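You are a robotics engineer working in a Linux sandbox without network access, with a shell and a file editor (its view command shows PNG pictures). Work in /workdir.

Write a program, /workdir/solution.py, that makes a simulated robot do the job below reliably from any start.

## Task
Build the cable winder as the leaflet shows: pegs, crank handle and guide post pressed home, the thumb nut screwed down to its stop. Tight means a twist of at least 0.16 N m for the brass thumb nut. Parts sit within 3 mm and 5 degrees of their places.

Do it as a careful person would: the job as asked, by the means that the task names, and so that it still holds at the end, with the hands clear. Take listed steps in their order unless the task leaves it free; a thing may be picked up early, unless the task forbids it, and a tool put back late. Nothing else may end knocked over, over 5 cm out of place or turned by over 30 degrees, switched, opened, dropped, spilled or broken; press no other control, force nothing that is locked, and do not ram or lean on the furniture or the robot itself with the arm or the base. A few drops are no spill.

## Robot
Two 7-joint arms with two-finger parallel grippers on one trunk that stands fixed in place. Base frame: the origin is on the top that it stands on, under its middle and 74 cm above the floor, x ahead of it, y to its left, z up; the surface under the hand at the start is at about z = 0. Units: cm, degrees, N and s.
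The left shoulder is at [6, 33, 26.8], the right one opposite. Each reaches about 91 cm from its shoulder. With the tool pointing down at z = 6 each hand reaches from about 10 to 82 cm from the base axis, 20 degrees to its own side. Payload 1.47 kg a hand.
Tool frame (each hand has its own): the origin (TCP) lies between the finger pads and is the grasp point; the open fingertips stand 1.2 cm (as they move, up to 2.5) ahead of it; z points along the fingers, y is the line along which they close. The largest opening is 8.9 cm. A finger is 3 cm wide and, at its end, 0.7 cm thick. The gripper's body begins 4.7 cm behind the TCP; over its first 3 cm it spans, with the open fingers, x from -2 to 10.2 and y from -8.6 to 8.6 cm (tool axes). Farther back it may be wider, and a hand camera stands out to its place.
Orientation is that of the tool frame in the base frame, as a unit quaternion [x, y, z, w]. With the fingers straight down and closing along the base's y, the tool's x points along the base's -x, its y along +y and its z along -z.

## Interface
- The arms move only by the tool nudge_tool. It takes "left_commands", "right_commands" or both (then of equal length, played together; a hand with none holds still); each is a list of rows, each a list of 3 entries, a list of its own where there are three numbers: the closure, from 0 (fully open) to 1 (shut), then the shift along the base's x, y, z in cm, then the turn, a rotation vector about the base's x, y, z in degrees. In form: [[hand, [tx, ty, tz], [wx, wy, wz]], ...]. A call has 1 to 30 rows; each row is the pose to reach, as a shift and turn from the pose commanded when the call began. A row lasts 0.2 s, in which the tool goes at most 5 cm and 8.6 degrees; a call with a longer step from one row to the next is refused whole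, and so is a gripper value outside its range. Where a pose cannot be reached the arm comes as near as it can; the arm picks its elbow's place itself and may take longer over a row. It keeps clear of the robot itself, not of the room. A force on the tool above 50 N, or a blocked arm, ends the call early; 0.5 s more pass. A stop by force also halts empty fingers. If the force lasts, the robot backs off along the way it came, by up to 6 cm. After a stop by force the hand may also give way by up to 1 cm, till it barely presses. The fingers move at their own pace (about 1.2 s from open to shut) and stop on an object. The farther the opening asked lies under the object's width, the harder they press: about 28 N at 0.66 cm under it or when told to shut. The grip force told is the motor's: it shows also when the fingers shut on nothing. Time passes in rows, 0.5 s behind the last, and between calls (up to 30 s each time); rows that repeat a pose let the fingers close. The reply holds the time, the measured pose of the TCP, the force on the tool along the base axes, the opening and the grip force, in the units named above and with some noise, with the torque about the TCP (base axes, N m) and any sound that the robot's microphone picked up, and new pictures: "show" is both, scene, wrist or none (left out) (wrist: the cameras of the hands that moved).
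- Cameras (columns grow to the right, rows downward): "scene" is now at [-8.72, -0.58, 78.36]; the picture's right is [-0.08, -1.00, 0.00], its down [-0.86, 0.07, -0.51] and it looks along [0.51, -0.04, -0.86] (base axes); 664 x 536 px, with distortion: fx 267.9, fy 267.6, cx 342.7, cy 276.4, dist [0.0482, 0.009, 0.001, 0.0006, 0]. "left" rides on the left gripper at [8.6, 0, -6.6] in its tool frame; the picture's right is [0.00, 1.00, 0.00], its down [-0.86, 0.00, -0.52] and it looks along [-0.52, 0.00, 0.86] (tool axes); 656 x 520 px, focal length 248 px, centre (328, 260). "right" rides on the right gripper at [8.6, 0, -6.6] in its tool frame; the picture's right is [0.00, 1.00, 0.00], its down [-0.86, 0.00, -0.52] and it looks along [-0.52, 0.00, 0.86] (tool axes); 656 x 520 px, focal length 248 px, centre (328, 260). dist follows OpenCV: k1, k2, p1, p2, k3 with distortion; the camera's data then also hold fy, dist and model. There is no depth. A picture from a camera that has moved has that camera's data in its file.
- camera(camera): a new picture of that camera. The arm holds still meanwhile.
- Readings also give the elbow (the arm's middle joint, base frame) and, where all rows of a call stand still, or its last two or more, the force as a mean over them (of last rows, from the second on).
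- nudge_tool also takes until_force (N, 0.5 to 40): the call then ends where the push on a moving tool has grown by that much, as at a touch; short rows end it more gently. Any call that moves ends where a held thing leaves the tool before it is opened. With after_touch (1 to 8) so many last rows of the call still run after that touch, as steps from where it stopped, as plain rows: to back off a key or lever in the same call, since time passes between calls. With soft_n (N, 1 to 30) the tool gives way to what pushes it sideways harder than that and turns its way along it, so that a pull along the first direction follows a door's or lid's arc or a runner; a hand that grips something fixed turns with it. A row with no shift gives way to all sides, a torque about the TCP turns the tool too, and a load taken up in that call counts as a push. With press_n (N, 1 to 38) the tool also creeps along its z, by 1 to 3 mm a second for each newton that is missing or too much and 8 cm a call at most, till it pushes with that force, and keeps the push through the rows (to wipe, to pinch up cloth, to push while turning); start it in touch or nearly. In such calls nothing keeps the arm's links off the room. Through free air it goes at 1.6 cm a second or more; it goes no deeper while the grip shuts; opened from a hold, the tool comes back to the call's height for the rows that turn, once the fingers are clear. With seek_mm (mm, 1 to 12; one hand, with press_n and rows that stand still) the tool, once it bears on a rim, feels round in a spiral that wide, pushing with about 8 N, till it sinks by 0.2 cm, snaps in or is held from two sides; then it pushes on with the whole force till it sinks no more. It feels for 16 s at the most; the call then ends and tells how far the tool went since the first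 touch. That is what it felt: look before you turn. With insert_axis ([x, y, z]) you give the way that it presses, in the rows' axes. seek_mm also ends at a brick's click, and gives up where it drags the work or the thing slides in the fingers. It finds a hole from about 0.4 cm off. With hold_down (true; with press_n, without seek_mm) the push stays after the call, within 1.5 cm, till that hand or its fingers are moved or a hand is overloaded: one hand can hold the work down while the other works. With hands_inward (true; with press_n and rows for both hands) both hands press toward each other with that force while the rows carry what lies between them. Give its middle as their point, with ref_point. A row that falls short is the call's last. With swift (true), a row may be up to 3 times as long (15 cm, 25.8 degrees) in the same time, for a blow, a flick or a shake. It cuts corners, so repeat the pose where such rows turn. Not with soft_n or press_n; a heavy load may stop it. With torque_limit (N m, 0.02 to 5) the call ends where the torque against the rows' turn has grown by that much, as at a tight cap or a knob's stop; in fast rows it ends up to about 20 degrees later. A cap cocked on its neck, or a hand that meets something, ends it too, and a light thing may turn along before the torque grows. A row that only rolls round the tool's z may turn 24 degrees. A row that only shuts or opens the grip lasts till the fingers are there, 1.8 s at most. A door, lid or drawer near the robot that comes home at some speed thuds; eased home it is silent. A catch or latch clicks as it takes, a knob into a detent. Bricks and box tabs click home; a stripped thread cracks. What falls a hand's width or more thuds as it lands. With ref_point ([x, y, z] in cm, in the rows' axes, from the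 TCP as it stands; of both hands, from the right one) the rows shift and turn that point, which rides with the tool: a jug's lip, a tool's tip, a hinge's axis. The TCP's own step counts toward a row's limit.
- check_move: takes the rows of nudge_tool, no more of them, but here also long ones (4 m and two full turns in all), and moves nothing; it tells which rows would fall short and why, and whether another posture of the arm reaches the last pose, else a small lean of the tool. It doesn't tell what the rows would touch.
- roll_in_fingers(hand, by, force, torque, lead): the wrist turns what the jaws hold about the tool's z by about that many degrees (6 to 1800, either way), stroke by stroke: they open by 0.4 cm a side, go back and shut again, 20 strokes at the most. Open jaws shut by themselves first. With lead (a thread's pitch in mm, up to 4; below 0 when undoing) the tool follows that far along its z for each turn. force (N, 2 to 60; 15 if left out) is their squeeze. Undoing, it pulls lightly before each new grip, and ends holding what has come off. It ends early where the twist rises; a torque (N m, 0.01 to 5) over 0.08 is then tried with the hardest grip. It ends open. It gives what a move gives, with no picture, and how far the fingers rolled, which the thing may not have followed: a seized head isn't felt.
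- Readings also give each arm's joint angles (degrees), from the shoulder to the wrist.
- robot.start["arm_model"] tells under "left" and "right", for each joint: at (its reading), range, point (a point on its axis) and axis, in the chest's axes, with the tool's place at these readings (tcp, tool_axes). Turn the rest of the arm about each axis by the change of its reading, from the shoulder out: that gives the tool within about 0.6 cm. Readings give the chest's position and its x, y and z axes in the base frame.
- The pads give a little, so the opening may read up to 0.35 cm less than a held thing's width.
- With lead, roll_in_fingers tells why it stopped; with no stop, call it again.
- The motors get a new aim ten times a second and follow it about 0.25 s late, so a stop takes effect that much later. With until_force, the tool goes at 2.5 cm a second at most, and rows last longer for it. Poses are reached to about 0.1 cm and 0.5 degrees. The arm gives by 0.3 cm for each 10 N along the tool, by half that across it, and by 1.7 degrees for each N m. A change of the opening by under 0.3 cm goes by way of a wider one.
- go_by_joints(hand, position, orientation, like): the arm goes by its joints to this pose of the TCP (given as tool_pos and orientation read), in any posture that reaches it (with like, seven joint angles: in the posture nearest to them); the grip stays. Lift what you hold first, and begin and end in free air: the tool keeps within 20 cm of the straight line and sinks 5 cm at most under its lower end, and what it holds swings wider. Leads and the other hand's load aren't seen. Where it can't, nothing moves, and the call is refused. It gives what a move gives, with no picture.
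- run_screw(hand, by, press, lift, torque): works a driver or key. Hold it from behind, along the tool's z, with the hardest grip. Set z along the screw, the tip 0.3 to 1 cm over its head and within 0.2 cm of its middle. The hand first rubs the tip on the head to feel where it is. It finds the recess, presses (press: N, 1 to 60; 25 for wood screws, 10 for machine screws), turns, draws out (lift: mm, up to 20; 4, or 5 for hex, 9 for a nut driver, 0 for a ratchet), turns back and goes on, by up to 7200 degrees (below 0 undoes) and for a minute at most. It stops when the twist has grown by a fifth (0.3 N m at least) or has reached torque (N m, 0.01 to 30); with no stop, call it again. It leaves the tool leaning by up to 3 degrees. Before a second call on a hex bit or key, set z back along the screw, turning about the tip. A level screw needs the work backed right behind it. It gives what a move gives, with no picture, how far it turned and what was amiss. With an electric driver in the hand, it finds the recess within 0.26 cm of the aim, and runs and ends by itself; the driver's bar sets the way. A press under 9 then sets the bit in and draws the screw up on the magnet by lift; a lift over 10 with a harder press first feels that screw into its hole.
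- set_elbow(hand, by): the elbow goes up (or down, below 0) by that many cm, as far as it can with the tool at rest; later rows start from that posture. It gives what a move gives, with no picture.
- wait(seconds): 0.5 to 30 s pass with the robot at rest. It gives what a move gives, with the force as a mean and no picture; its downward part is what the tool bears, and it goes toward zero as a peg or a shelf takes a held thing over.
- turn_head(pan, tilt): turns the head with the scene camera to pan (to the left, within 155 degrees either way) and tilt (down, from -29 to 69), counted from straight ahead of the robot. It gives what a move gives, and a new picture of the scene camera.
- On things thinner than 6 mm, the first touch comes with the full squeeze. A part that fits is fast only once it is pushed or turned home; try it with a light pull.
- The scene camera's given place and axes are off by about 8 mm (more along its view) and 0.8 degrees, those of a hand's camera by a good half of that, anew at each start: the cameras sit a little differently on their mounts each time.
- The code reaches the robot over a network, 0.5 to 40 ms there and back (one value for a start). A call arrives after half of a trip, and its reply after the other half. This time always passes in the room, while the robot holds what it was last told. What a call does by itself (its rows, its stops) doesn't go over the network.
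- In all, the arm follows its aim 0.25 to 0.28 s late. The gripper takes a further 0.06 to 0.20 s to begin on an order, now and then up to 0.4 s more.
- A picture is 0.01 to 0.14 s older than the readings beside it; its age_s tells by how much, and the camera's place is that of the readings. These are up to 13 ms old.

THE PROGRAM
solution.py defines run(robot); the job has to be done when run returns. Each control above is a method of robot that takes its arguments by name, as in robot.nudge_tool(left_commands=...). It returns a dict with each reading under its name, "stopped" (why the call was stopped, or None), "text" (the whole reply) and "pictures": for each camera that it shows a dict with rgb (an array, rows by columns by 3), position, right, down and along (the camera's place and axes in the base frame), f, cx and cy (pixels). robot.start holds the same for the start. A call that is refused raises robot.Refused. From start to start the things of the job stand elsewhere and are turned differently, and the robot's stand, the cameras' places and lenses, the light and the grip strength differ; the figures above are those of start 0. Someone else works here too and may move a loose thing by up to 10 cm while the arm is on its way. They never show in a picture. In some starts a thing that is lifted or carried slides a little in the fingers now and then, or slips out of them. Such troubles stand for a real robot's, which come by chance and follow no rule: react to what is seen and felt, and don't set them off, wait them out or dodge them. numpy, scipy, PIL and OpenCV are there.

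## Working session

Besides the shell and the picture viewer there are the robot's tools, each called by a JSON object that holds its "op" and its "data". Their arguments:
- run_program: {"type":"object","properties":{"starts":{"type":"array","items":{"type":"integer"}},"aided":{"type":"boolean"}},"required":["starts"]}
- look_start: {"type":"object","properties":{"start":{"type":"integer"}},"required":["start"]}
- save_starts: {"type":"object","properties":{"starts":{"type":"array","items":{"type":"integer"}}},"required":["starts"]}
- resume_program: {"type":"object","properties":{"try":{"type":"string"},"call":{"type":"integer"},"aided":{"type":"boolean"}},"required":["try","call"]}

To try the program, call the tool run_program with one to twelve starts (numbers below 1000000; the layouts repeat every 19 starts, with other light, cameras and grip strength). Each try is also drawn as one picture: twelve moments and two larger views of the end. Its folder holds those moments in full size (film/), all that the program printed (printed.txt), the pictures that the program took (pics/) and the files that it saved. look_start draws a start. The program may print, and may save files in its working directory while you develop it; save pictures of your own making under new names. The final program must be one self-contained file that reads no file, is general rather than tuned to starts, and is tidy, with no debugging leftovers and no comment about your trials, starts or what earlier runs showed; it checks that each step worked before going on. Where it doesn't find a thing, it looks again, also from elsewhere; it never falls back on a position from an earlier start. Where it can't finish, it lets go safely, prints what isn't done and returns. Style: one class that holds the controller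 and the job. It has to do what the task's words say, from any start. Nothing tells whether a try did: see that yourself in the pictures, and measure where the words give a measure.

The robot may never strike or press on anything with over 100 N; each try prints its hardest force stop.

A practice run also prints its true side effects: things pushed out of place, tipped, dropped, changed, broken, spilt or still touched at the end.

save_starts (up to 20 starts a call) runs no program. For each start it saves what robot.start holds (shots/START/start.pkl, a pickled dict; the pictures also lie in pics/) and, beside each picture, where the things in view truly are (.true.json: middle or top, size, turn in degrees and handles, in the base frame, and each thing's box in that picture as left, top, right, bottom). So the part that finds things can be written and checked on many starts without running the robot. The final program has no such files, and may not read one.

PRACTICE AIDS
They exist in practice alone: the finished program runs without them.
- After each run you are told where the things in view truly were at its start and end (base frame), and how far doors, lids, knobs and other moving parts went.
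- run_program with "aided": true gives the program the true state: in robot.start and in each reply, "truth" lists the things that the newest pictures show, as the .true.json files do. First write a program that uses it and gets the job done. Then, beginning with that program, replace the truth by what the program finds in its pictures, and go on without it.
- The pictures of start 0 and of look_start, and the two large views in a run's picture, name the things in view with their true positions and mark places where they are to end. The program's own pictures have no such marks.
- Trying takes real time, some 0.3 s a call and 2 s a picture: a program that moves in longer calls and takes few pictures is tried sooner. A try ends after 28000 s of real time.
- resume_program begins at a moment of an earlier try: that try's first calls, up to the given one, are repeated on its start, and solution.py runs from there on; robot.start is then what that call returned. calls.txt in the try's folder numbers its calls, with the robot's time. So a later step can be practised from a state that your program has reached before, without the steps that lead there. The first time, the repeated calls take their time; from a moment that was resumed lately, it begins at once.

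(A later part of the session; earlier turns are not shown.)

```bash
cd /workdir && cat src/p4_job.py
```

```text
from p3_plan import *


# ---------------------------------------------------------------------------- the controller and the job

# Two rounds of looks for each hand: x, distance from the foot toward its own side, the camera's swing and its tilt.
STATIONS = [[(24, 10, -130, 25), (38, 0, -50, 15), (40, 18, 20, 20), (28, 26, 110, 10)],
            [(30, 3, 130, 20), (44, 14, -110, 15), (32, 30, -60, 28), (24, 14, 30, 25)]]
POSTURE = [0, -30, 0, 130, 0, 75, 0]  # an arm's usual joint angles, with the elbow up
SPINS = range(0, 360, 15)
# Offsets (x, y, turn) from the measured place, for one try after another at an insertion.
SEARCH = [(0, 0, 0), (0, 0, 0), (.12, 0, 2), (-.12, 0, -2), (0, .12, 4), (0, -.12, -4)]
NUT_TORQUE = .22
TRIES = 12  # for each part


class CableWinder:
    """Drives the robot and builds the winder.  Any trouble raises RuntimeError, and leads to a fresh survey."""

    def __init__(self, robot):
        self.robot, self.reply = robot, dict(robot.start)
        self.closure = {hand: 0. for hand in SIDE}
        self.parked = set()
        self.correction = {hand: np.zeros(6) for hand in SIDE}
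        self.lost = True               # whether the winder has to be sought with the head's camera
        self.drawn = False             # whether the foot has been drawn out
        self.started = False           # whether any part has been gripped yet
        self.tight = False             # whether the nut's twist has been felt; no picture shows that
        self.foot = self.spool = None  # the foot, and the pose of what turns on its axle
        self.done = []                 # the seats that are filled
        self.loose = []                # the block and the parts on the table
        self.clutter = np.zeros(AREA.shape[:2])
        self.hand = self.hold = None   # the hand that holds a part, and that part's pose in its tool frame
        self.grasp = None              # that pose when the part was gripped, or when it last slid
        self.doubted = set()           # the kinds of things whose places were doubted in this step
        self.touches = 0               # how often a hand has met something since a part was last gripped
        self.tried = []                # the lines of sight of the ways that were taken in this step

    # ------------------------------------------------------------------------ moving

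    def pose(self, hand):
        return tool_reading(self.reply, hand)

    def wound(self, hand):
        """How far the last joint has turned a downward tool to the left."""
        return SIDE[hand] * self.reply[hand + "_joint angles"][6]

    def rows(self, hand, poses):
        start, start_rot = self.pose(hand)
        rows, twist = [], np.zeros(3)
        for pos, rot in poses:
            short = turn_between(start_rot, rot)
            twist = short + 360 * unit(short) * round((twist - short) @ unit(short) / 360)
            rows.append([self.closure[hand], (pos - start).tolist(), twist.tolist()])
        return {hand + "_commands": rows}

    def nudge(self, hand, poses, **options):
        """One call of rows.  Returns False if it ended at the touch that was asked for."""
        self.reply = self.robot.nudge_tool(**self.rows(hand, poses), **options)
        stopped = self.reply["stopped"]
        if stopped and "as much as was asked" not in stopped:
            raise RuntimeError(f"the {hand} hand was {stopped}")
        return not stopped

    def move(self, hand, poses, pace=4., **options):
        """Go through some poses, at a pace in cm for each row.  Returns False if a touch ended the move."""
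        steps = subdivide([self.pose(hand), *poses], pace, 6.5)
        for first in range(0, len(steps), 20):
            part = steps[first:first + 20]
            if not self.nudge(hand, part, **options):
                return False
            pos, rot = self.pose(hand)
            if np.linalg.norm(pos - part[-1][0]) > 1 or np.linalg.norm(turn_between(rot, part[-1][1])) > 5:
                raise RuntimeError(f"the {hand} hand fell short")
        return True

    def lower(self, hand, pose, heights):
        """Come down toward a pose in stages, taking out some sideways error at each.  Returns False at a touch."""
        for height in heights:
            pos, rot = self.pose(hand)
            aim = pose[0] + height * UP
            aim[:2] -= .45 * (aim - pos)[:2] * (np.linalg.norm((aim - pos)[:2]) < .25)
            if not self.move(hand, [(aim, pose[1] if height > .6 else rot)], 1.5, until_force=6):
                return False
        return True

    def held_by(self, hand):
        return self.hold if hand == self.hand else None

    def lift(self, hand):
        """Rise clear of the table's things, or as far as the arm can."""
        self.nudge(hand, subdivide([self.pose(hand), aloft(self.pose(hand), self.held_by(hand))], 1.5, 6.5))

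    def way(self, hand, pose, hold=None):
        """The poses that lead a lifted hand round to the place above a pose."""
        start, end = aloft(self.pose(hand), self.held_by(hand)), aloft(pose, hold or self.held_by(hand))
        return [staged(start), *arc(hand, staged(start), staged(end), self.wound(hand)), end]

    def can_follow(self, hand, poses):
        return "every row is in reach" in self.robot.check_move(**self.rows(hand, poses))["text"]

    def can_reach(self, hand, pose, hold=None):
        """Whether a hand gets to a pose, and far enough above it for a part that it will hold there."""
        self.make_room(hand)
        poses = self.way(hand, pose, hold)
        return self.can_follow(hand, [*poses, raised(poses[-1], 1), pose])

    def travel(self, hand, pose):
        self.make_room(hand)
        self.parked.discard(hand)
        self.move(hand, self.way(hand, pose), 3. if self.hand == hand else 4.)
        if self.reply[hand + "_elbow"][2] < 35:
            self.reply = self.robot.set_elbow(hand=hand, by=30)

    def straighten(self, hand):
        """Bring an arm that has wound itself up back into its usual posture, high above the table."""
        pos, rot = self.pose(hand)
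        self.nudge(hand, subdivide([(pos, rot), raised((pos, rot), max(0, 38 - pos[2]))], 1.5, 6.5))
        if self.pose(hand)[0][2] < CLEAR + 10:
            raise RuntimeError(f"the {hand} hand can't rise")
        self.reply = self.robot.go_by_joints(hand=hand, position=[32, 33 * SIDE[hand], 38], like=POSTURE,
                                             orientation=Rotation.from_matrix(attitude(0)).as_quat().tolist())

    def park(self, hand):
        if hand not in self.parked:
            pose = np.array([30, 56 * SIDE[hand], 30]), attitude(44 * SIDE[hand])
            if not self.can_follow(hand, self.way(hand, pose)):
                self.straighten(hand)
            self.move(hand, self.way(hand, pose))
            self.parked.add(hand)

    def make_room(self, hand):
        self.park(other_hand(hand))

    def set_opening(self, hand, opening, wait=True):
        """Ask for an opening: at once, or along with the next move."""
        self.closure[hand] = float(np.clip(1 - opening / 8.9, 0, 1))
        if wait:
            self.nudge(hand, [self.pose(hand)] * 3)

    # ------------------------------------------------------------------------ looking

    def look(self, hand):
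        self.nudge(hand, [self.pose(hand)], show="wrist")
        return mounted(make_view(self.reply, hand), self.correction[hand])

    def past_held(self, view):
        """A view in which nothing is sought behind the part that its own hand holds."""
        if view.hand != self.hand:
            return view
        points = surface(self.hold)
        return Record(**{**vars(view), "boxes": np.concatenate([view.boxes, [[points.min(0), points.max(0)]]])})

    def seated(self, seat, frames=None):
        """A part at its seat; the post's is on the foot and all others are on the spool."""
        frame = (frames or (self.foot, self.spool))[seat.kind != "post"]
        return body(seat.kind, frame.pos + frame.rot @ [seat.x, seat.y, seat.z], frame.rot)

    def winder(self, frames=None):
        return [frames[0] if frames else self.foot] + [self.seated(seat, frames) for seat in self.done]

    def in_hand(self):
        return [carried(self.hold, self.pose(self.hand))] if self.hand else []

    def fit_winder(self, views, frames, play, reaches):
        """The foot's and the spool's poses that suit the pictures near given ones, and the share of edges found."""
        def moved(x):
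            foot = shifted(frames[0], np.insert(x[:3], 2, 0))
            return foot, body("spool", foot.pos + [x[3], x[4], 0], turn(x[5] * UP) @ frames[1].rot)

        result = fit(lambda x: list(product(views, self.winder(moved(x)))), [play, play, 2, .05, .05, 4], reaches,
                     lambda x: self.winder(moved(x)) + self.in_hand())
        shares, counts = (values[::len(self.done) + 1] for values in (result.shares, result.counts))
        return Record(frames=moved(result.x), share=result.share, foot_share=shares @ counts / max(counts.sum(), 1))

    def sees_winder(self, view):
        """Bring the winder's pose up to date with a picture.  Returns False if it isn't near its last place."""
        result = best_fit(self.fit_winder([view], (self.foot, self.spool), .3, reaches)
                          for reaches in ((8, 5, 3, 2, 1.5), (4, 2, 1.5)))
        if result.share > .36:
            self.foot, self.spool = result.frames
        return result.share > .36

    def track_winder(self, view):
        if not self.sees_winder(view):
            raise RuntimeError("the winder isn't where it was")

    def find_winder(self, views):
        """Find the winder where it was, or else anywhere on the table.  Returns whether it is found."""
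        def best(guesses):
            return best_fit(self.fit_winder(views, frames, .5, (6, 4, 2, 1.5)) for frames in guesses)

        result = best([(self.foot, self.spool)])
        discs = [seat for seat in self.done if seat.kind in DISCS]
        rough = rough_flat(views, "foot", discs[-1:]) if result.share < .65 else None
        if rough:
            foot = best([(foot, foot) for foot in (rough, turned(rough, 180 * UP))]).frames[0]
            angles = range(0, [1, 90, 360][len(discs)], 15)
            result = best_fit([result, best([(foot, shifted(foot, [0, 0, 0, angle])) for angle in angles])])
        self.foot, self.spool = result.frames
        return max(result.share, result.foot_share) > .55

    def over_seat(self, views, seat, height):
        """The part that the pictures show at a seat, near some height, with the share of its edges found."""
        part = shifted(self.seated(seat), [0, 0, height - seat.z, 0])
        others = [self.seated(other) for other in self.done if other != seat] + [self.foot] + self.in_hand()
        result = fit(lambda x: list(product(views, [shifted(part, x)])), [.04, .04, .3, 1], (4, 3, 2, 1.5),
                     lambda x: others)
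        return Record(**vars(shifted(part, result.x)), share=result.share)

    def is_seated(self, views, seat):
        part = self.over_seat(views, seat, seat.z)
        return part.share > .55 and -.5 < part.pos[2] - seat.z < .3

    def track_hold(self, view, spread=(.02, .1, .3, .5, 1.5, 3)):
        """Measure how the held part sits between the fingers; it may have slid down, or even tipped."""
        def attempt(depth, tip):
            start = slid(self.grasp, down, np.array([0, 0, depth, 0, tip, 0]))
            result = fit(lambda x: [(view, carried(slid(start, down, x), pose))], spread, (6, 4, 2, 1.5),
                         lambda x: self.winder())
            return np.average([result.share, .6], weights=[result.counts[0], 15]), slid(start, down, result.x)

        self.check_grip()
        pose = self.pose(self.hand)
        down = -pose[1][2]
        share, self.hold = attempt(0, 0)
        for doubt, tips in ((.65, [0]), (.42, [-20, -10, 10, 20])):
            if share < doubt:
                attempts = [attempt(depth, tip) for depth, tip in product((-.5, 0, .5, 1, 1.5), tips)]
                better, hold = max(attempts, key=lambda result: result[0])
                if better > max(share + .15, .5):
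                    share, self.hold, self.grasp = better, hold, hold
        if share < .3:
            raise RuntimeError(f"the {self.hold.kind} isn't seen between the fingers")

    def is_holding(self):
        width, force = self.reply[self.hand + "_grip_width"], self.reply[self.hand + "_grip_force"]
        return width > self.hold.width - .55 and force > 5

    def check_grip(self):
        if not self.is_holding():
            raise RuntimeError(f"the {self.hold.kind} isn't in the fingers")

    # ------------------------------------------------------------------------ surveying

    def spot_foot(self):
        """Find the foot roughly with the head's camera, moving the arms and the head if need be."""
        foot = None if self.foot else rough_flat([prepared(make_view(self.robot.start, "scene"))], "foot")
        for pan in (0, -40, 40):
            if foot is None:
                for hand in SIDE:
                    self.park(hand)
                self.reply = self.robot.turn_head(pan=pan, tilt=60)
                foot = rough_flat([prepared(make_view(self.reply, "scene"))], "foot")
        if foot is None:
            raise RuntimeError("the winder's foot isn't seen")
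        self.foot = self.spool = foot

    def look_round(self, stations):
        """Pictures of the table from both hands."""
        views = []
        for hand in sorted(SIDE, key=lambda hand: hand in self.parked):
            if hand != self.hand:
                self.set_opening(hand, .6, wait=False)
            for x, away, swing, tilt in stations:
                pos = np.array([x, SIDE[hand] * max(SIDE[hand] * self.foot.pos[1] + away, -10), 23])
                pose = pos, attitude(bearing(pos - SHOULDER[hand]) + SIDE[hand] * swing, tilt)
                if self.can_reach(hand, pose):
                    self.travel(hand, pose)
                    views.append(self.past_held(self.look(hand)))
        return [prepared(view) for view in views]

    def calibrate(self, views):
        """Learn how the hand cameras sit on their mounts, from the foot, the block and the discs on the table.

        Where a camera's pictures are matched badly, the fit begins anew from another guess.
        Returns whether it can be trusted: it has to match several pictures of each camera.
        """
        flats = [flat for flat in (rough_flat(views, kind) for kind in FACE) if flat]
        if len(flats) < 2:
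            return False
        start, best, chance = self.correction, 0, np.random.default_rng(0)
        for _ in range(15):
            result = fit_mounts(views, flats, start)
            worse = min(SIDE, key=result.shares.get)
            if result.shares[worse] > best:
                self.correction, best = result.corrections, result.shares[worse]
            if best > .78:
< truncated lines 289-436 >
...3:
            spot = AREA[np.unravel_index(merit.argmax(), merit.shape)]
            merit[np.linalg.norm(AREA - spot, axis=-1) < 6] = -9
            plans = []
            for place in (resting(self.hold, spot, yaw) for yaw in SPINS):
                holds = [self.hold, holds_for(place)[0]] if is_lying(place) else [self.hold]
                plans += product(*[postures(hold, place, [0], [1.8], *obstacles) for hold in holds])
            for plan in sorted(plans, key=lambda plan: sum(way.cost for way in plan)):
                if all(way.hand == hand and way.cost < 3 for way in plan) and all(map(self.is_reachable, plan)):
                    return plan[0]
        raise RuntimeError(f"there is no free spot for the {kind}")

    # ------------------------------------------------------------------------ taking up and setting down

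    def track_part(self, view, part, close=False):
        """A loose part as a picture shows it; from close by, it may turn out to be the other way round."""
        others = [thing for thing in self.winder() + self.loose if thing is not part]
        found = refined([view], part, others, reaches=(7, 4, 2, 1.5))
        if close:
            found = either_way([view], found, others, bias=.03)
        if found.share < .3:
            raise RuntimeError(f"the {part.kind} isn't where it was")
        part.pos, part.rot = found.pos, found.rot

    def check_neighbours(self, view, part):
        """Raise if something that could have come near a part has left its place."""
        known = self.winder() + self.loose
        for thing in [self.foot] + self.loose:
            if thing is not part and np.linalg.norm(thing.pos - part.pos) < 22 and thing.kind not in self.doubted:
                found = refined([self.past_held(view)], thing, [other for other in known if other is not thing])
                if found.count > 40 and found.share < .35:
                    self.doubted.add(thing.kind)
                    raise RuntimeError(f"the {thing.kind} isn't where it was")

    def grip(self, hand, hold, part):
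        """Close the fingers on a part that rests between them, and measure how it sits."""
        self.set_opening(hand, hold.width - .85)
        pos, rot = self.pose(hand)
        self.hand, self.started, self.touches = hand, True, 0
        axes = hold.rot if part.kind in SMALL else rot.T @ part.rot
        middle = (centre(part) - pos) @ rot * [1, 0, 1]
        self.hold = Record(**{**vars(hold), "pos": middle - axes[:, 2] * LENGTH[part.kind] / 2, "rot": axes})
        self.check_grip()
        self.loose = [thing for thing in self.loose if thing is not part]
        self.hold.width, self.grasp = self.reply[hand + "_grip_width"], self.hold
        self.track_hold(self.look(hand), (.1, .15, .015, .5, 1, 2))
        self.grasp = self.hold

    def let_go(self, margin):
        hand, width = self.hand, self.hold.width
        self.hand = self.hold = None
        self.set_opening(hand, width + margin)

    def come_down(self, way, heights):
        if not self.lower(way.hand, tool_pose(way.hold, way.place, way.spin), heights):
            self.touches += 1
            raise RuntimeError(f"the {way.hand} hand touched something on its way down")

    def pick(self, way):
        """Grip a part where it is, unless the close look shows that it lies the other way round."""
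        hand, hold, part = way.hand, way.hold, way.place
        direction = part.rot[:, 2].copy()
        self.tried.append(sight_line(way))
        self.set_opening(hand, way.opening, wait=False)
        self.travel(hand, way.pose)
        view = self.look(hand)
        self.track_part(view, part)
        self.check_neighbours(view, part)
        above = surface(part)[:, 2].max() + 1.3 + fingertip(hold.width) - way.pose[0][2]
        self.come_down(way, [above])
        self.track_part(self.look(hand), part, close=True)
        if part.rot[:, 2] @ direction < 0:
            return self.lift(hand)
        self.come_down(way, [above - .5, .7, 0])
        self.grip(hand, hold, part)

    def set_down(self):
        """Put the held part on the table, to be gripped anew."""
        hand, way = self.hand, self.choose_rest()
        self.travel(hand, way.pose)
        view = self.look(hand)
        self.track_hold(view)
        self.check_neighbours(view, way.place)
        way.hold = self.hold
        lowest = min(0, clearances(tool_pose(self.hold, way.place), self.hold.width).min())
        self.come_down(way, [2 - lowest, .7 - lowest])
        self.land(1.2)
        self.loose.append(way.place)

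    def land(self, depth):
        """Lower the held part till it touches, let go of it and lift the hand."""
        hand = self.hand
        self.move(hand, [raised(self.pose(hand), -depth)], depth / 12, until_force=2)
        self.let_go(1.8)
        self.lift(hand)

    def draw_out(self, base):
        """Draw the foot by its axle a little away from an arm's base, which leaves no room at the post's hole."""
        taken = around(self.loose, 1) | (self.clutter > 0)
        away = DRAW * unit((self.goal(SEATS[-1]).pos - base) * [1, 1, 0])
        shift = min((turn(angle * UP) @ away for angle in (0, -25, 25, -50, 50)),
                    key=lambda shift: np.sum(taken & footprint(shifted(self.foot, [*shift, 0]))))
        holds, obstacles = [standing_hold("foot", 5.5, tilt) for tilt in TILTS], self.obstacles(but=self.foot)
        way = self.cheapest([way for hold in holds for way in postures(hold, self.foot, SPINS, [1.8], *obstacles)])
        if way is None:
            raise RuntimeError("the axle is out of reach")
        self.set_opening(way.hand, way.opening, wait=False)
        self.travel(way.hand, way.pose)
        self.track_winder(self.look(way.hand))
        way.place = self.foot
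        self.come_down(way, [7.5, .7, 0])
        self.set_opening(way.hand, 0)
        self.drawn, (pos, rot) = True, self.pose(way.hand)
        self.move(way.hand, [(pos + shift, rot)], .3)
        self.set_opening(way.hand, way.opening)
        self.foot = self.spool = shifted(self.foot, [*(self.pose(way.hand)[0] - pos)[:2], 0, 0])
        self.lift(way.hand)
        self.survey()

    # ------------------------------------------------------------------------ mounting

    def depth(self, seat):
        """How far the held part has gone onto the axle or into its hole."""
        return seat.entry - self.in_hand()[0].pos[2]

    def has_entered(self, seat):
        aside = (self.in_hand()[0].pos - self.goal(seat).pos)[:2]
        return np.linalg.norm(aside) < .3 and .3 < self.depth(seat) < seat.entry - seat.z + .3

    def sink(self, seat, depth, pace, force):
        """Lower the held part to a depth.  Returns False if it met a force on the way."""
        return depth <= self.depth(seat) or self.move(
            self.hand, [raised(self.pose(self.hand), self.depth(seat) - depth)], pace, until_force=force)

    def press(self, rows, **options):
        still = self.rows(self.hand, [self.pose(self.hand)] * rows)
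        self.reply = self.robot.nudge_tool(**still, insert_axis=[0, 0, -1], **options)
        self.check_grip()

    def press_home(self, seat):
        """Press a pin into its hole.  Returns whether it snapped in."""
        self.sink(seat, 1.4, .12, 5)
        for force in (13, 20):
            snapped = "snap" in str(self.reply.get("heard"))
            self.press(8, press_n=force)
            if snapped or "snap" in str(self.reply.get("heard")):
                return True
            if self.depth(seat) < .3:
                return False
        return self.depth(seat) > seat.entry - seat.z - .15

    def slide_on(self, seat):
        """Let a part down the axle, feeling round where it catches.  Returns whether it came far enough."""
        full = seat.entry - self.goal(seat).pos[2]
        stages = [(min(full, 1.7), .15), (full - 1.3, .5), (full + .3 * (seat.kind != "ring"), .15)]
        for tries_left in (2, 1, 0):
            all(self.sink(seat, depth, pace, 4) for depth, pace in stages)
            if self.depth(seat) > full - (.8 if seat.kind == "ring" else .25):
                return True
            if tries_left:
                self.press(2, press_n=4, seek_mm=3)
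        return False

    def tighten(self, seat):
        """Screw the nut down until the twist shows its stop, and a fresh grip turns it no farther."""
        hand, height = self.hand, self.in_hand()[0].pos[2]
        above = GRIP_HEIGHTS["nut"][0] + fingertip(self.hold.width)
        rot = sweep_start(hand, self.pose(hand)[0], robot_points(self.reply["head pan, tilt"][0]))
        self.let_go(1)
        for _ in range(6):
            pos = np.append(self.foot.pos[:2], np.clip(height, seat.z, RELEASE["nut"]) + above)
            self.move(hand, arc(hand, self.pose(hand), (pos, rot), self.wound(hand)))
            self.reply = self.robot.roll_in_fingers(hand=hand, by=1080, force=15, torque=NUT_TORQUE, lead=1.25)
            self.closure[hand] = 1 - self.reply[hand + "_grip_width"] / 8.9
            height, stopped = self.pose(hand)[0][2] - above, self.reply["stopped"]
            if stopped and "rose to the torque" not in stopped:
                break
            self.tight = bool(stopped) and self.reply["fingers rolled"] < 45
            if self.tight:
                return
        raise RuntimeError("the nut didn't come tight")

    def insert(self, seat):
        return self.press_home(seat) if seat.kind in PINS else self.slide_on(seat)

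    def turn_crank(self):
        """With the handle still in the fingers, set the discs square to the foot as the leaflet shows them."""
        def spool_yaw():
            return bearing(self.in_hand()[0].pos - self.foot.pos) + 45

        for _ in range(3):
            pos, rot = self.pose(self.hand)
            angle = wrap(bearing(self.foot.rot[:, 0]) - spool_yaw(), 90)
            back = turn(np.clip(angle, -10, 10) * UP)
            if abs(angle) > 1.5:
                self.move(self.hand, [(self.foot.pos + back @ (pos - self.foot.pos), back @ rot)], .2, until_force=6)
        self.spool.rot = turn(spool_yaw() * UP)

    def complete(self, seat):
        """Leave an inserted part as it has to be, and look whether it sits there."""
        hand = self.hand
        if seat.kind in DISCS:
            yaw, home = bearing(self.in_hand()[0].rot[:, 0]), bearing(self.foot.rot[:, 0])
            if seat.kind == "blue":
                yaw = home + wrap(yaw - home, 90)
            self.spool = body("spool", self.foot.pos, turn(yaw * UP))
        if seat.kind == "handle":
            self.turn_crank()
        if seat.kind == "nut":
            self.tighten(seat)
        else:
            self.let_go(1)
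        self.lift(hand)
        view = self.look(hand)
        self.done.append(seat)
        if not (self.sees_winder(view) and self.is_seated([view], seat)):
            raise RuntimeError(f"the {self.done.pop().kind} isn't seen at its seat")
        print(f"The {seat.kind} is mounted.")

    def mount(self, way):
        hand, seat = self.hand, way.seat

        def aim(offset=(0, 0, 0)):
            goal = shifted(self.goal(seat, seat.entry), np.insert(offset, 2, 0))
            return tool_pose(self.hold, goal, way.spin)

        def align():
            view = self.look(hand)
            self.track_hold(view)
            self.track_winder(view)

        self.tried.append(sight_line(way))
        self.travel(hand, way.pose)
        align()
        for offset in SEARCH:
            self.lower(hand, aim(), [1.6, 1])
            align()
            if self.lower(hand, aim(offset), [.7, .45, .3, .18]) and self.insert(seat):
                return self.complete(seat)
            self.move(hand, [raised(self.pose(hand), max(self.depth(seat), -.5) + 1.6)], .5)
        self.lift(hand)
        self.set_down()
        raise RuntimeError(f"the {seat.kind} didn't go in")

    # ------------------------------------------------------------------------ the job

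    def step(self):
        """Bring the next part to its seat, or at least nearer to it."""
        seats = self.next_seats()
        for base in SHOULDER.values():
            cramped = np.linalg.norm((self.goal(SEATS[-1]).pos - base)[:2]) < CRAMPED
            if cramped and not (self.drawn or self.hand) and len(self.done) < 2:
                self.draw_out(base)
        if not self.hand:
            hindered = self.touches % 4 > 1 and seats[0].kind in SMALL
            choices = [self.choose_pick, self.choose_rescue][::-1 if hindered else 1]
            way = next(filter(None, (choose(seats) for choose in choices)), None)
            if way is None:
                raise RuntimeError(f"no {seats[0].kind} is found within reach")
            self.pick(way)
        if self.hand:
            for seat in filter(self.has_entered, seats):
                if self.insert(seat):
                    return self.complete(seat)
            self.lift(self.hand)
            way = self.choose_mounting(seats)
            if way:
                self.mount(way)
            else:
                self.set_down()

    def recover(self):
        """Notice if the held part is gone, and lift the hands clear."""
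        if self.hand and not self.is_holding():
            self.hand = self.hold = None
        for hand in SIDE:
            if hand not in self.parked:
                if hand != self.hand:
                    free = self.reply[hand + "_grip_width"] + (1 if self.reply[hand + "_grip_force"] > 5 else 0)
                    self.set_opening(hand, max(free, 8.9 * (1 - self.closure[hand])))
                self.lift(hand)

    def build(self):
        surveyed, tries = False, 0
        while len(self.done) < len(SEATS) and tries < TRIES:
            count = len(self.done)
            try:
                if not surveyed:
                    self.recover()
                    self.survey()
                    surveyed = True
                if len(self.done) < len(SEATS):
                    self.step()
            except (RuntimeError, self.robot.Refused) as trouble:
                print(f"Trouble: {trouble}.")
                surveyed = False
            tries += 1
            if len(self.done) > count:
                tries, self.doubted, self.tried = 0, set(), []

    def finish(self):
        """Put down what is still held, take the hands away, and tell what is left undone."""
        for action in (self.recover, lambda: self.hand and self.set_down(), lambda: self.hand and self.land(CLEAR + 1),
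                       lambda: self.park("left"), lambda: self.park("right")):
            try:
                action()
            except (RuntimeError, self.robot.Refused) as trouble:
                print(f"Trouble: {trouble}.")
        undone = [seat.kind for seat in SEATS if seat not in self.done]
        print("Not done: " + ", ".join(undone) if undone else "The cable winder is built.")


def run(robot):
    job = CableWinder(robot)
    job.build()
    job.finish()
```

```bash
cd /workdir && sed -n 286,440p src/p4_job.py
```

```text
            if result.shares[worse] > best:
                self.correction, best = result.corrections, result.shares[worse]
            if best > .78:
                break
            start = {**self.correction, worse: chance.normal(0, MOUNT_SPREAD)}
        return best > .7 and all(sum(view.hand == hand for view in views) > 2 for hand in SIDE)

    def next_seats(self):
        """The empty seats of the leaflet's next step."""
        empty = [seat for seat in SEATS if seat not in self.done]
        return [seat for seat in empty if seat.kind == empty[0].kind]

    def missing(self):
        """The kinds of the parts that are neither mounted, held nor known to be on the table."""
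        kinds = [seat.kind for seat in SEATS if seat not in self.done]
        for thing in self.loose + self.in_hand():
            if thing.kind in kinds:
                kinds.remove(thing.kind)
        return kinds

    def take_stock(self, views):
        """Bring the winder, the loose parts and the clutter up to date with some pictures."""
        self.done += [seat for seat in self.next_seats()
                      if not self.hand and (self.tight or seat.kind != "nut") and self.is_seated(views, seat)]
        gone = self.missing() if self.started else []
        earlier, self.loose = [thing for thing in self.loose if thing.kind in SMALL], []
        for kind in ["block"] + [kind for kind in DISCS if kind in self.missing()]:
            self.loose += find_flat(views, kind, self.winder())
        for seat in self.next_seats():
            if seat.kind in gone and seat.kind in self.missing():
                heights = np.arange(seat.z, seat.entry + .4, .4)
                part = best_fit(self.over_seat(views, seat, height) for height in heights)
                self.loose += [part] * bool(part.share > .65)
        self.loose += find_small(views, self.missing(), self.winder() + self.loose, earlier)
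        self.clutter = clutter_heights(views, self.winder() + self.loose)

    def survey(self):
        """Find the winder and all parts; what the first round of looks misses is sought from other places."""
        if self.lost:
            self.spot_foot()
        views = []
        for stations in STATIONS:
            views += self.look_round(stations)
            trusted = bool(self.done) or self.calibrate(views)
            views = [mounted(view, self.correction[view.hand]) for view in views]
            self.lost = not self.find_winder(views)
            if not self.lost:
                self.take_stock(views)
                if trusted and not self.missing():
                    return
        if self.lost:
            raise RuntimeError("the winder isn't seen")

    # ------------------------------------------------------------------------ planning

    def obstacles(self, but=None):
        """Points of the known things, and points on top of the unknown ones."""
        solid = [surface(thing) for thing in self.winder() + self.loose if thing is not but]
        guessed = (AREA + self.clutter[..., None] * UP)[::2, ::2][self.clutter[::2, ::2] > 0]
        return np.concatenate(solid + [robot_points(self.reply["head pan, tilt"][0])]), guessed

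    def goal(self, seat, height=None):
        """A part over its seat, by default at the height where the hand is done with it."""
        goal = self.seated(seat)
        if seat.kind not in PINS:
            goal.pos[:2] = self.foot.pos[:2]
        goal.pos[2] = RELEASE.get(seat.kind, seat.z) if height is None else height
        return goal

    def repeats(self, way):
        """How often a way like this one has been taken in vain."""
        return sum(np.linalg.norm(sight_line(way) - line) < 5 for line in self.tried)

    def mountings(self, hold, seats, spins=SPINS):
        """The ways to bring a held part to one of some seats."""
        if hold.spare or not can_stand(hold) or (hold.kind == "nut" and hold.rot[2, 2] > -.99):
            return []
        ways, obstacles = [], self.obstacles()
        for seat in seats:
            for way in postures(hold, self.goal(seat), spins, [1], *obstacles):
                entering = self.goal(seat, seat.entry + 1)
                pos, rot = tool_pose(hold, entering, way.spin)
                unseen = hidden(entering.pos + np.outer([0, .5, 1, 2], UP), pos + rot @ CAMERA, self.winder())
                way.seat, way.cost = seat, way.cost + 3 * unseen.sum() + self.repeats(way)
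                ways.append(way)
        return ways

    def is_reachable(self, way):
        if way.reachable is None:
            way.reachable = self.can_reach(way.hand, way.pose, way.hold)
        return way.reachable

    def cheapest(self, ways):
        """The cheapest of some ways that is in reach, or None."""
        return next(filter(self.is_reachable, sorted(ways, key=lambda way: way.cost)[:50]), None)

    def picks(self, part, holds, margins):
        """The ways to take up a part by some holds."""
        obstacles, spins = self.obstacles(but=part), SPINS if is_upright(part) or is_upright(flipped(part)) else [0]
        ways = [way for hold in holds for way in postures(hold, part, spins, margins, *obstacles)]
        for way in ways:
            way.cost += way.hold.cost + 4 * is_obstructed(way, obstacles[0])
            way.cost += 2 * self.repeats(way) + .5 * (way.hand in self.parked)
        return ways

    def choose_pick(self, seats):
        """The best way to take up a part for some seats by a usual hold, if possible with no second grip; or None."""
        picks, mountings = [], {}
        for part in self.loose:
            for number, hold in enumerate(holds_for(part) if part.kind == seats[0].kind else []):
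                key = is_lying(part), number
                if key not in mountings:
                    mountings[key] = self.mountings(hold, seats)
                picks += [(pick, mountings[key]) for pick in self.picks(part, [hold], [1.8, 1])]
        regrip = 10 + min((put.cost for puts in mountings.values() for put in puts), default=0)
        plans = [(pick.cost + regrip + 8 * (not can_stand(pick.hold)), pick, pick) for pick, _ in picks]
        plans += [(pick.cost + put.cost + turning_cost(pick, put), pick, put)
                  for pick, puts in picks for put in puts if put.hand == pick.hand]
        for cost, pick, put in sorted(plans, key=lambda plan: plan[0]):
            ruled_out = cost == np.inf or False in (pick.reachable, put.reachable)
            if not ruled_out and self.is_reachable(pick) and self.is_reachable(put):
                return pick
        return None

    def choose_rescue(self, seats):
        """A way to take up a part that lies awkwardly, or else a small part that hems it in; or None."""
        wanted = [part for part in self.loose if part.kind == seats[0].kind]
        near = [thing for thing in self.loose if thing.kind != seats[0].kind
                and any(np.linalg.norm(centre(thing) - centre(part)) < 9 for part in wanted)]
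        for parts in (wanted, near):
            way = self.cheapest([way for part in parts if part.kind in SMALL
                                 for way in self.picks(part, spare_holds(part), [.6])])
            if way:
                return way
        return None

    def choose_mounting(self, seats):
        """The best way to bring the held part to one of some seats, or None."""
        kind, swing = self.hold.kind, polar(self.hand, self.pose(self.hand))[3]
        spins = SPINS[::6] if kind in DISCS else SPINS
        ways = [way for way in self.mountings(self.hold, seats, spins) if way.hand == self.hand]
        for way in ways:
            way.cost += 2 * (kind == "yellow" and way.spin != 0) + abs(polar(way.hand, way.pose)[3] - swing) / 200
        return self.cheapest(ways)

    def choose_rest(self):
        """A way to put the held part on a free spot: upright, or else lying ready for the slanting grip."""
        kind, hand, obstacles = self.hold.kind, self.hand, self.obstacles()
        room = CELL * distance_transform_edt(~(around(self.winder() + self.loose, 0) | (self.clutter > 0)))
        merit = np.minimum(room - RADIUS[kind], 5) - .12 * np.linalg.norm(AREA - [32, self.foot.pos[1] / 3, 0], axis=-1)
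        while merit.max() > -3:
            spot = AREA[np.unravel_index(merit.argmax(), merit.shape)]
            merit[np.linalg.norm(AREA - spot, axis=-1) < 6] = -9
            plans = []
            for place in (resting(self.hold, spot, yaw) for yaw in SPINS):
```

```bash
cd /workdir && cat src/p3_plan.py; cat src/lay.txt; cat sumr.sh
```

```text
from p2_find import *


# ---------------------------------------------------------------------------- holding things

# How far above a standing part's underside the fingertips go; the first is preferred.
GRIP_HEIGHTS = {"ring": [.2], "nut": [.25], "blue": [1.8], "yellow": [1.3],
                "peg": [2.3], "handle": [2.65], "post": [4.3, 5.6]}
TILTS = (0, -18, 18, -35, 35)
SKEWS = (0, -7, 7, -14, 14, -21, 21)  # of a pin that is gripped end to end
# How far from a lying part's lower end it is gripped, and the tilt of the grip from which it can be stood up.
LYING_GRIP = {"ring": 1.3, "nut": 1.4, "peg": 3.4, "handle": 3.8, "post": 6.1}
SLANT = 55
PAD = np.array([0, 0, 1.5])  # the middle of the finger pads' contact, in the tool frame
CLEAR = 14.3                 # all that is carried stays above this height
OPEN_X = 24                  # from this x on the gripper can turn without meeting the mast or an arm's base
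CRAMPED = 14                 # a hole nearer than this to an arm's base is out of reach beside the spool
DRAW = 4.2                   # how far the foot may be drawn out for that
RELEASE = {"ring": 4.9, "nut": 11.0}  # where these are let go: the palm meets the axle, and the thread begins


def width_between(kind, low, high):
    radii, heights = np.array(PROFILE[kind]).T
    return 2 * radii[(heights >= low - .01) & (heights <= high + .01)].max()


def hold_at(part, heading, tilt, spot, width, cost, spare=False):
    """A part's pose in the frame of a tool that has its fingertips' lowest corner at a spot."""
    tool, corner = attitude(heading, tilt), np.array([-1.5 * np.sign(tilt), 0, fingertip(width)])
    return Record(kind=part.kind, pos=corner + (part.pos - spot) @ tool, rot=tool.T @ part.rot,
                  width=width, cost=cost, spare=spare)


def standing_hold(kind, height, tilt, cost=0):
    """A hold on a standing part, from a height upward, with its axis through the middle of the pads."""
    aside = (1.55 * np.sin(np.radians(tilt)) - 1.5 * np.sign(tilt)) * np.cos(np.radians(tilt))
    return hold_at(body(kind, [0, 0, 0]), 0, tilt, [aside, 0, height], width_between(kind, height, 99),
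                   cost + abs(tilt) / 15 + (tilt > 0))


def lying_hold(kind, heading, tilt):
    """A hold on a lying part, with the fingertips just over the table."""
    spot = [LYING_GRIP[kind] - LENGTH[kind] / 2, 0, .15]
    return hold_at(posed(kind, np.zeros(3), 0, 90), heading, tilt, spot, 2 * RADIUS[kind], abs(tilt) / 30)


def holds_for(part):
    """The usual holds on a part; on a lying one, the first is that from which it can be stood up."""
    if is_lying(part):
        holds = [lying_hold(part.kind, heading, tilt) for heading, tilt in [(180, SLANT), *product((0, 180), TILTS)]]
        return list(filter(is_firm, holds))
    return [standing_hold(part.kind, height, tilt, 2 * rank)
            for rank, height in enumerate(GRIP_HEIGHTS[part.kind]) for tilt in TILTS if is_upright(part)]


def spare_holds(part):
    """Holds that only serve to move a small part out of a tight spot: anywhere on it, or end to end."""
    kind, axis, floor = part.kind, part.rot[:, 2], surface(part)[:, 2].min()
    on_end = abs(axis[2]) > .99
    grips = [(angle, 2 * RADIUS[kind]) for angle in ([90] if on_end else [-90, 90])]
    if abs(axis[2]) < .2:
        grips += [(angle + skew, LENGTH[kind]) for angle in (0, 180) for skew in (SKEWS if kind in PINS else [0])]
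    for (angle, width), tilt, aside in product(grips, (*TILTS, -SLANT, SLANT), np.arange(-3.5, 3.6, .25)):
        heading = bearing(part.rot[:, 1]) + angle
        offset = aside * turn(heading * UP)[:, 0]
        beside = centre(part)[2] + (offset @ axis) * axis[2] - RADIUS[kind]
        height = floor + GRIP_HEIGHTS[kind][0] if on_end else max(floor, beside) + .15
        spot = np.append((centre(part) + offset)[:2], height)
        hold = hold_at(part, heading, tilt, spot, width, abs(tilt) / 15 + (width == LENGTH[kind]), spare=True)
        hold.cost += abs(centre(hold)[0]) + abs(wrap(angle, 90)) / 10
        if is_firm(hold) and clearances(tool_pose(hold, resting(hold, np.zeros(3))), width)[-4:].min() > .5:
            yield hold


def is_firm(hold):
    """Whether a small part has enough of its thick length between the pads; held end to end, both its ends."""
    def between_pads(heights):
        x, _, z = (hold.pos + np.outer(heights, hold.rot[:, 2])).T
        return (np.abs(x) < 1.3) & (z > .3) & (z < fingertip(hold.width) - .15)

    if abs(hold.rot[1, 2]) > .7:
        return between_pads([0, LENGTH[hold.kind]]).all()
    thick = [height for radius, height in PROFILE[hold.kind] if radius > RADIUS[hold.kind] - .21]
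    return between_pads(np.arange(min(thick), max(thick), .1)).sum() >= 4


def can_stand(hold):
    """Whether a hold lets the part be brought upright without tilting the tool too far."""
    return hold.rot[2, 2] < -.68


def resting(hold, spot, yaw=0):
    """A held part on a spot of the table: upright if the hold allows it, else on its side."""
    return posed(hold.kind, spot, yaw, 0 if can_stand(hold) else 90)


def tool_pose(hold, place, spin=0):
    """The tool's pose that puts a held part at a place, spun about its own axis."""
    rot = place.rot @ turn(spin * UP) @ hold.rot.T
    return place.pos - rot @ hold.pos, rot


def carried(hold, pose):
    """A held part where a pose of the tool puts it."""
    return body(hold.kind, pose[0] + pose[1] @ hold.pos, pose[1] @ hold.rot)


def slid(hold, down, change):
    """A hold in which the part has moved (across, between the pads, down) and turned; down is in the tool frame."""
    down, rot = unit(down * [1, 0, 1]), turn(change[3:])
    shift = change[:3] @ [np.cross([0, 1, 0], down), [0, 1, 0], down]
    return Record(**{**vars(hold), "pos": PAD + shift + rot @ (hold.pos - PAD), "rot": rot @ hold.rot})


def raised(pose, height):
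    return pose[0] + height * UP, pose[1]


def aloft(pose, hold):
    """A pose, raised till the fingers and what they hold clear all that stands on the table."""
    lowest = min(pose[0][2] - 3.2, surface(carried(hold, pose))[:, 2].min() if hold else np.inf)
    return raised(pose, max(0, CLEAR - lowest))


def staged(pose):
    """A pose moved out from between the mast and the arms' bases."""
    return np.maximum(pose[0], [OPEN_X, -np.inf, -np.inf]), pose[1]


def box_points(boxes, step=.6):
    return np.concatenate([list(product(*[np.linspace(a, b, int(2 + (b - a) / step)) for a, b in zip(low, high)]))
                           for low, high in boxes])


def robot_points(pan):
    """Points on the mast and its bracket, in the space behind it, and on the room that the arms' bases claim."""
    columns = [(0, 0, 4.7, 0, 7), (-.5, 0, 1.8, 7, 40), (-4, 0, 1.8, 0, 40), (-7.5, 0, 1.8, 0, 40)]
    columns += [(x, y, radius, 0, top) for x, y, _ in SHOULDER.values() for radius, top in ((7.9, 8), (5.3, 36))]
    rings = [circle(x, y, z, radius, int(8 * radius))[0]
             for x, y, radius, low, high in columns for z in np.arange(low, high + .1)]
    return np.concatenate(rings + [box_points([((-10, -2.5, 8.9), (6.3, 2.5, 10.3))], .8) @ turn(pan * UP).T])


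def gap(points, pose, opening):
    """The least distance between some points and the gripper; below 0 if one is inside it."""
    local = ((points - pose[0]) @ pose[1]).astype(np.float32)
    boxes = gripper_boxes(opening).astype(np.float32)[:, :, None]
    gaps = np.maximum(boxes[:, 0] - local, local - boxes[:, 1])
    return np.min(np.linalg.norm(np.maximum(gaps, 0), axis=-1) + np.minimum(gaps.max(-1), 0), initial=9)


def clearances(pose, opening):
    """How high each of the gripper's boxes is above the table."""
    return pose[0][2] + (gripper_boxes(opening) * pose[1][2]).min(1).sum(1)


def strain(hand, pose):
    """A cost for how near an arm is to its limits at a pose."""
    wrist = pose[0] - 24.7 * pose[1][:, 2] - SHOULDER[hand]
    along = wrist @ pose[1][:, 2]
    distance = np.hypot(along, np.linalg.norm(wrist - along * pose[1][:, 2]) - 7.6)
    swing = max(abs(polar(hand, end)[3]) for end in (pose, staged(pose)))
    if not 12.7 < distance < 64 or swing > 155:
        return np.inf
    return max(0, 17 - distance) ** 2 / 2 + max(0, distance - 48) ** 2 / 30 + max(0, swing - 115) ** 2 / 500


def postures(hold, place, spins, margins, solid, guessed):
    """The ways for either hand to have a held part at a place, with what they cost.

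    The fingers open by one of some margins, best by the first.
    solid are points of known things and guessed are points on top of unknown ones.
    """
    def crowding(pose, opening):
        room = gap(solid, pose, opening) if clearances(pose, opening)[-4:].min() > .3 else -1
        if room < (-.15 if hold.spare else .1):
            return np.inf
        unknown = gap(guessed, pose, opening)
        return 6 * max(0, 1.2 - room) ** 2 + 40 * max(0, .1 - room) + 6 * max(0, 1 - unknown) ** 2

    solid, guessed = (points[np.linalg.norm((points - place.pos)[:, :2], axis=1) < 30] for points in (solid, guessed))
    ways = []
    for spin in spins:
        pose = tool_pose(hold, place, spin)
        strains = {hand: strain(hand, pose) for hand in SIDE}
        if min(strains.values()) < np.inf:
            cost, opening = min((crowding(pose, hold.width + margin) + 2 * (margins[0] - margin), hold.width + margin)
                                for margin in margins)
            ways += [Record(hand=hand, hold=hold, place=place, spin=spin, pose=pose, opening=opening,
                            cost=cost + extra, reachable=None)
                     for hand, extra in strains.items() if cost + extra < np.inf]
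    return ways


def sweep_start(hand, pos, solid):
    """The attitude from which the tool's half turn to the right keeps best away from some points."""
    def merit(swing):
        poses = [(pos, attitude(outward + swing - angle)) for angle in range(0, 181, 15)]
        return min(5, *(gap(solid, pose, 4.5) for pose in poses)) - abs(swing - 90) / 100

    outward = bearing(pos - SHOULDER[hand])
    return attitude(outward + max(range(45, 136, 15), key=merit))


def sight_line(way):
    """The place of a way's part, and that of the camera as it looks at it from a little higher."""
    return np.array([centre(way.place), way.pose[0] + way.pose[1] @ CAMERA + 5 * UP])


def is_obstructed(way, solid):
    return cdist(np.linspace(*sight_line(way), 20)[3:], solid).min() < .7


def other_hand(hand):
    return "left" if hand == "right" else "right"


def turning_cost(pick, put):
    """A cost for the turn between two ways; a disc's holes have to come out along the foot, as in the leaflet."""
    spin = put.spin - pick.spin
    if pick.hold.kind in DISCS and spin % 90:
        return np.inf
    swings = [polar(way.hand, way.pose)[3] for way in (pick, put)]
    return abs(swings[1] - swings[0]) / 200 + 2 * (pick.hold.kind == "yellow" and spin != 0)
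# ---- recovery test: lays some pins along an edge of the block or the foot, unknown to the job
import random as _rnd
_mount=CableWinder.mount
_laid={}
def _laying(s,way):
    key=len(s.done); hand=s.hand
    if s.hold.kind in PINS and key not in _laid and key in (2,4,5,8,9):
        _laid[key]=1; solid=s.obstacles()[0]; kind=s.hold.kind
        for _ in range(300):
            plate=_rnd.choice([s.foot]+[t for t in s.loose if t.kind=='block']*2); low,high,half=PLATE[plate.kind][:3]
            d=_rnd.uniform(1.6,3.4); side=_rnd.choice([-1,1])
            if _rnd.random()<.7: spot,yaw=[_rnd.uniform(low+2,high-2),side*(half+d),0],0
            else: spot,yaw=[high+d if side>0 else low-d,_rnd.uniform(-2,2),0],90
            yaw+=bearing(plate.rot[:,0])+_rnd.choice([0,180])+_rnd.uniform(-8,8); spot=plate.pos+plate.rot@spot
            rot=turn(yaw*UP)@turn([0,50,0]); place=body(kind,spot-turn(yaw*UP)[:,0]*LENGTH[kind]/2+.5*UP,rot)
            if cdist(surface(posed(kind,spot,yaw,90))[::9],solid).min()<.4: continue
            ways=[w for w in postures(s.hold,place,(0,180),[.7],solid,solid[:0]) if w.hand==hand and w.cost<9 and abs(w.pose[1][2,1])<.2]
            w=s.cheapest(ways)
            if w:
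                s.travel(hand,w.pose); s.lower(hand,w.pose,[2,.7,0]); s.let_go(.7); s.robot.wait(seconds=1); s.lift(hand)
                s.reply=s.robot.nudge_tool(**s.rows(hand,[s.pose(hand)]),show='wrist')
                T=[np.array(t['centre']) for t in s.reply.get('truth') or [] if _NAMES[kind] in t['name']]
                c=min(T,key=lambda c:np.linalg.norm(c-spot)) if T else spot*0; x,y,_=(c-plate.pos)@plate.rot
                print('DROPPED',kind,'aim',spot,'true',c,plate.kind,'edge dist %.1f'%max(abs(y)-half,x-high,low-x))
                raise RuntimeError('test drop')
    return _mount(s,way)
CableWinder.mount=_laying
#!/bin/bash
# short account of tries: sumr.sh RUN
for d in $(ls -d /workdir/runs/$1_start* | sort -t t -k3 -n); do echo "== $(basename $d) $(tail -1 $d/calls.txt)"; grep "^Trouble\|^DROPPED\|^Not done\|^The cable\|CRASH\|Error\|^SET_DOWN\|REFUSED\|^cpu" $d/printed.txt | cut -c1-200 | uniq -c; echo "   seeks $(grep -c seek_mm $d/printed.txt), aligns $(grep -c '\* track_winder' $d/printed.txt)"; done
```

```bash
cd /workdir && grep -nE "PICK|MOUNT|Trouble|RESCUE|mounted|SET|LAY|Not done|CPU" runs/044_start422/printed.txt | cut -c1-220 | tail -70
```

```text
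50:PICK right ring at [46.21  2.83 -0.  ] tilt -18 swing -101 cost 1.2
64:MOUNT right ring at [25.52  3.41  4.9 ] tilt -18 swing -102 cost 0.0
84:The ring is mounted.
86:PICK right blue at [26.12 23.24 -0.  ] tilt -18 swing -115 cost 1.3
100:MOUNT right blue at [25.47  3.45  3.  ] tilt -18 swing -116 cost 0.3
121:The blue is mounted.
123:PICK right peg at [43.35 -4.62  0.  ] tilt 0 swing -67 cost 0.0
146:Trouble: test drop.
202:PICK right peg at [36.81 -3.5   0.  ] tilt -0 swing 106 cost 0.0
217:MOUNT right peg at [22.59  3.97  3.2 ] tilt 0 swing 104 cost 0.9
237:The peg is mounted.
239:PICK right peg at [13.   -8.94  0.  ] tilt 0 swing -74 cost 0.0
254:MOUNT right peg at [28.38  2.67  3.2 ] tilt -1 swing -72 cost 0.9
274:The peg is mounted.
276:PICK right peg at [ 23.11 -37.05   0.  ] tilt -18 swing 13 cost 1.2
299:Trouble: test drop.
350:PICK right peg at [ 23.48 -19.84   0.7 ] tilt -18 swing 57 cost 3.4
360:PICK left peg at [ 23.09 -25.07   0.7 ] tilt 55 swing -23 cost 8.0
366:Trouble: the left hand fell short.
393:PICK right peg at [ 23.4  -19.76   0.7 ] tilt 18 swing -121 cost 3.5
402:PICK left peg at [ 23.05 -25.18   0.7 ] tilt 55 swing -22 cost 9.9
408:Trouble: the left hand fell short.
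435:PICK left peg at [ 23.07 -25.07   0.7 ] tilt 55 swing -22 cost 12.1
441:Trouble: the left hand fell short.
468:PICK left peg at [ 23.03 -25.09   0.7 ] tilt 55 swing -23 cost 14.0
474:Trouble: the left hand fell short.
502:PICK left peg at [ 23.07 -25.1    0.7 ] tilt 55 swing -23 cost 16.0
508:Trouble: the left hand fell short.
535:PICK left peg at [ 23.04 -25.11   0.7 ] tilt 55 swing -22 cost 18.0
541:Trouble: the left hand fell short.
568:PICK left peg at [ 23.07 -25.09   0.7 ] tilt 55 swing -22 cost 20.1
574:Trouble: the left hand fell short.
602:PICK left peg at [ 23.07 -25.08   0.7 ] tilt 55 swing -23 cost 22.0
608:Trouble: the left hand fell short.
635:PICK left peg at [ 23.05 -25.09   0.7 ] tilt 55 swing -23 cost 24.0
641:Trouble: the left hand fell short.
648:Not done: peg, peg, yellow, nut, handle, post
```

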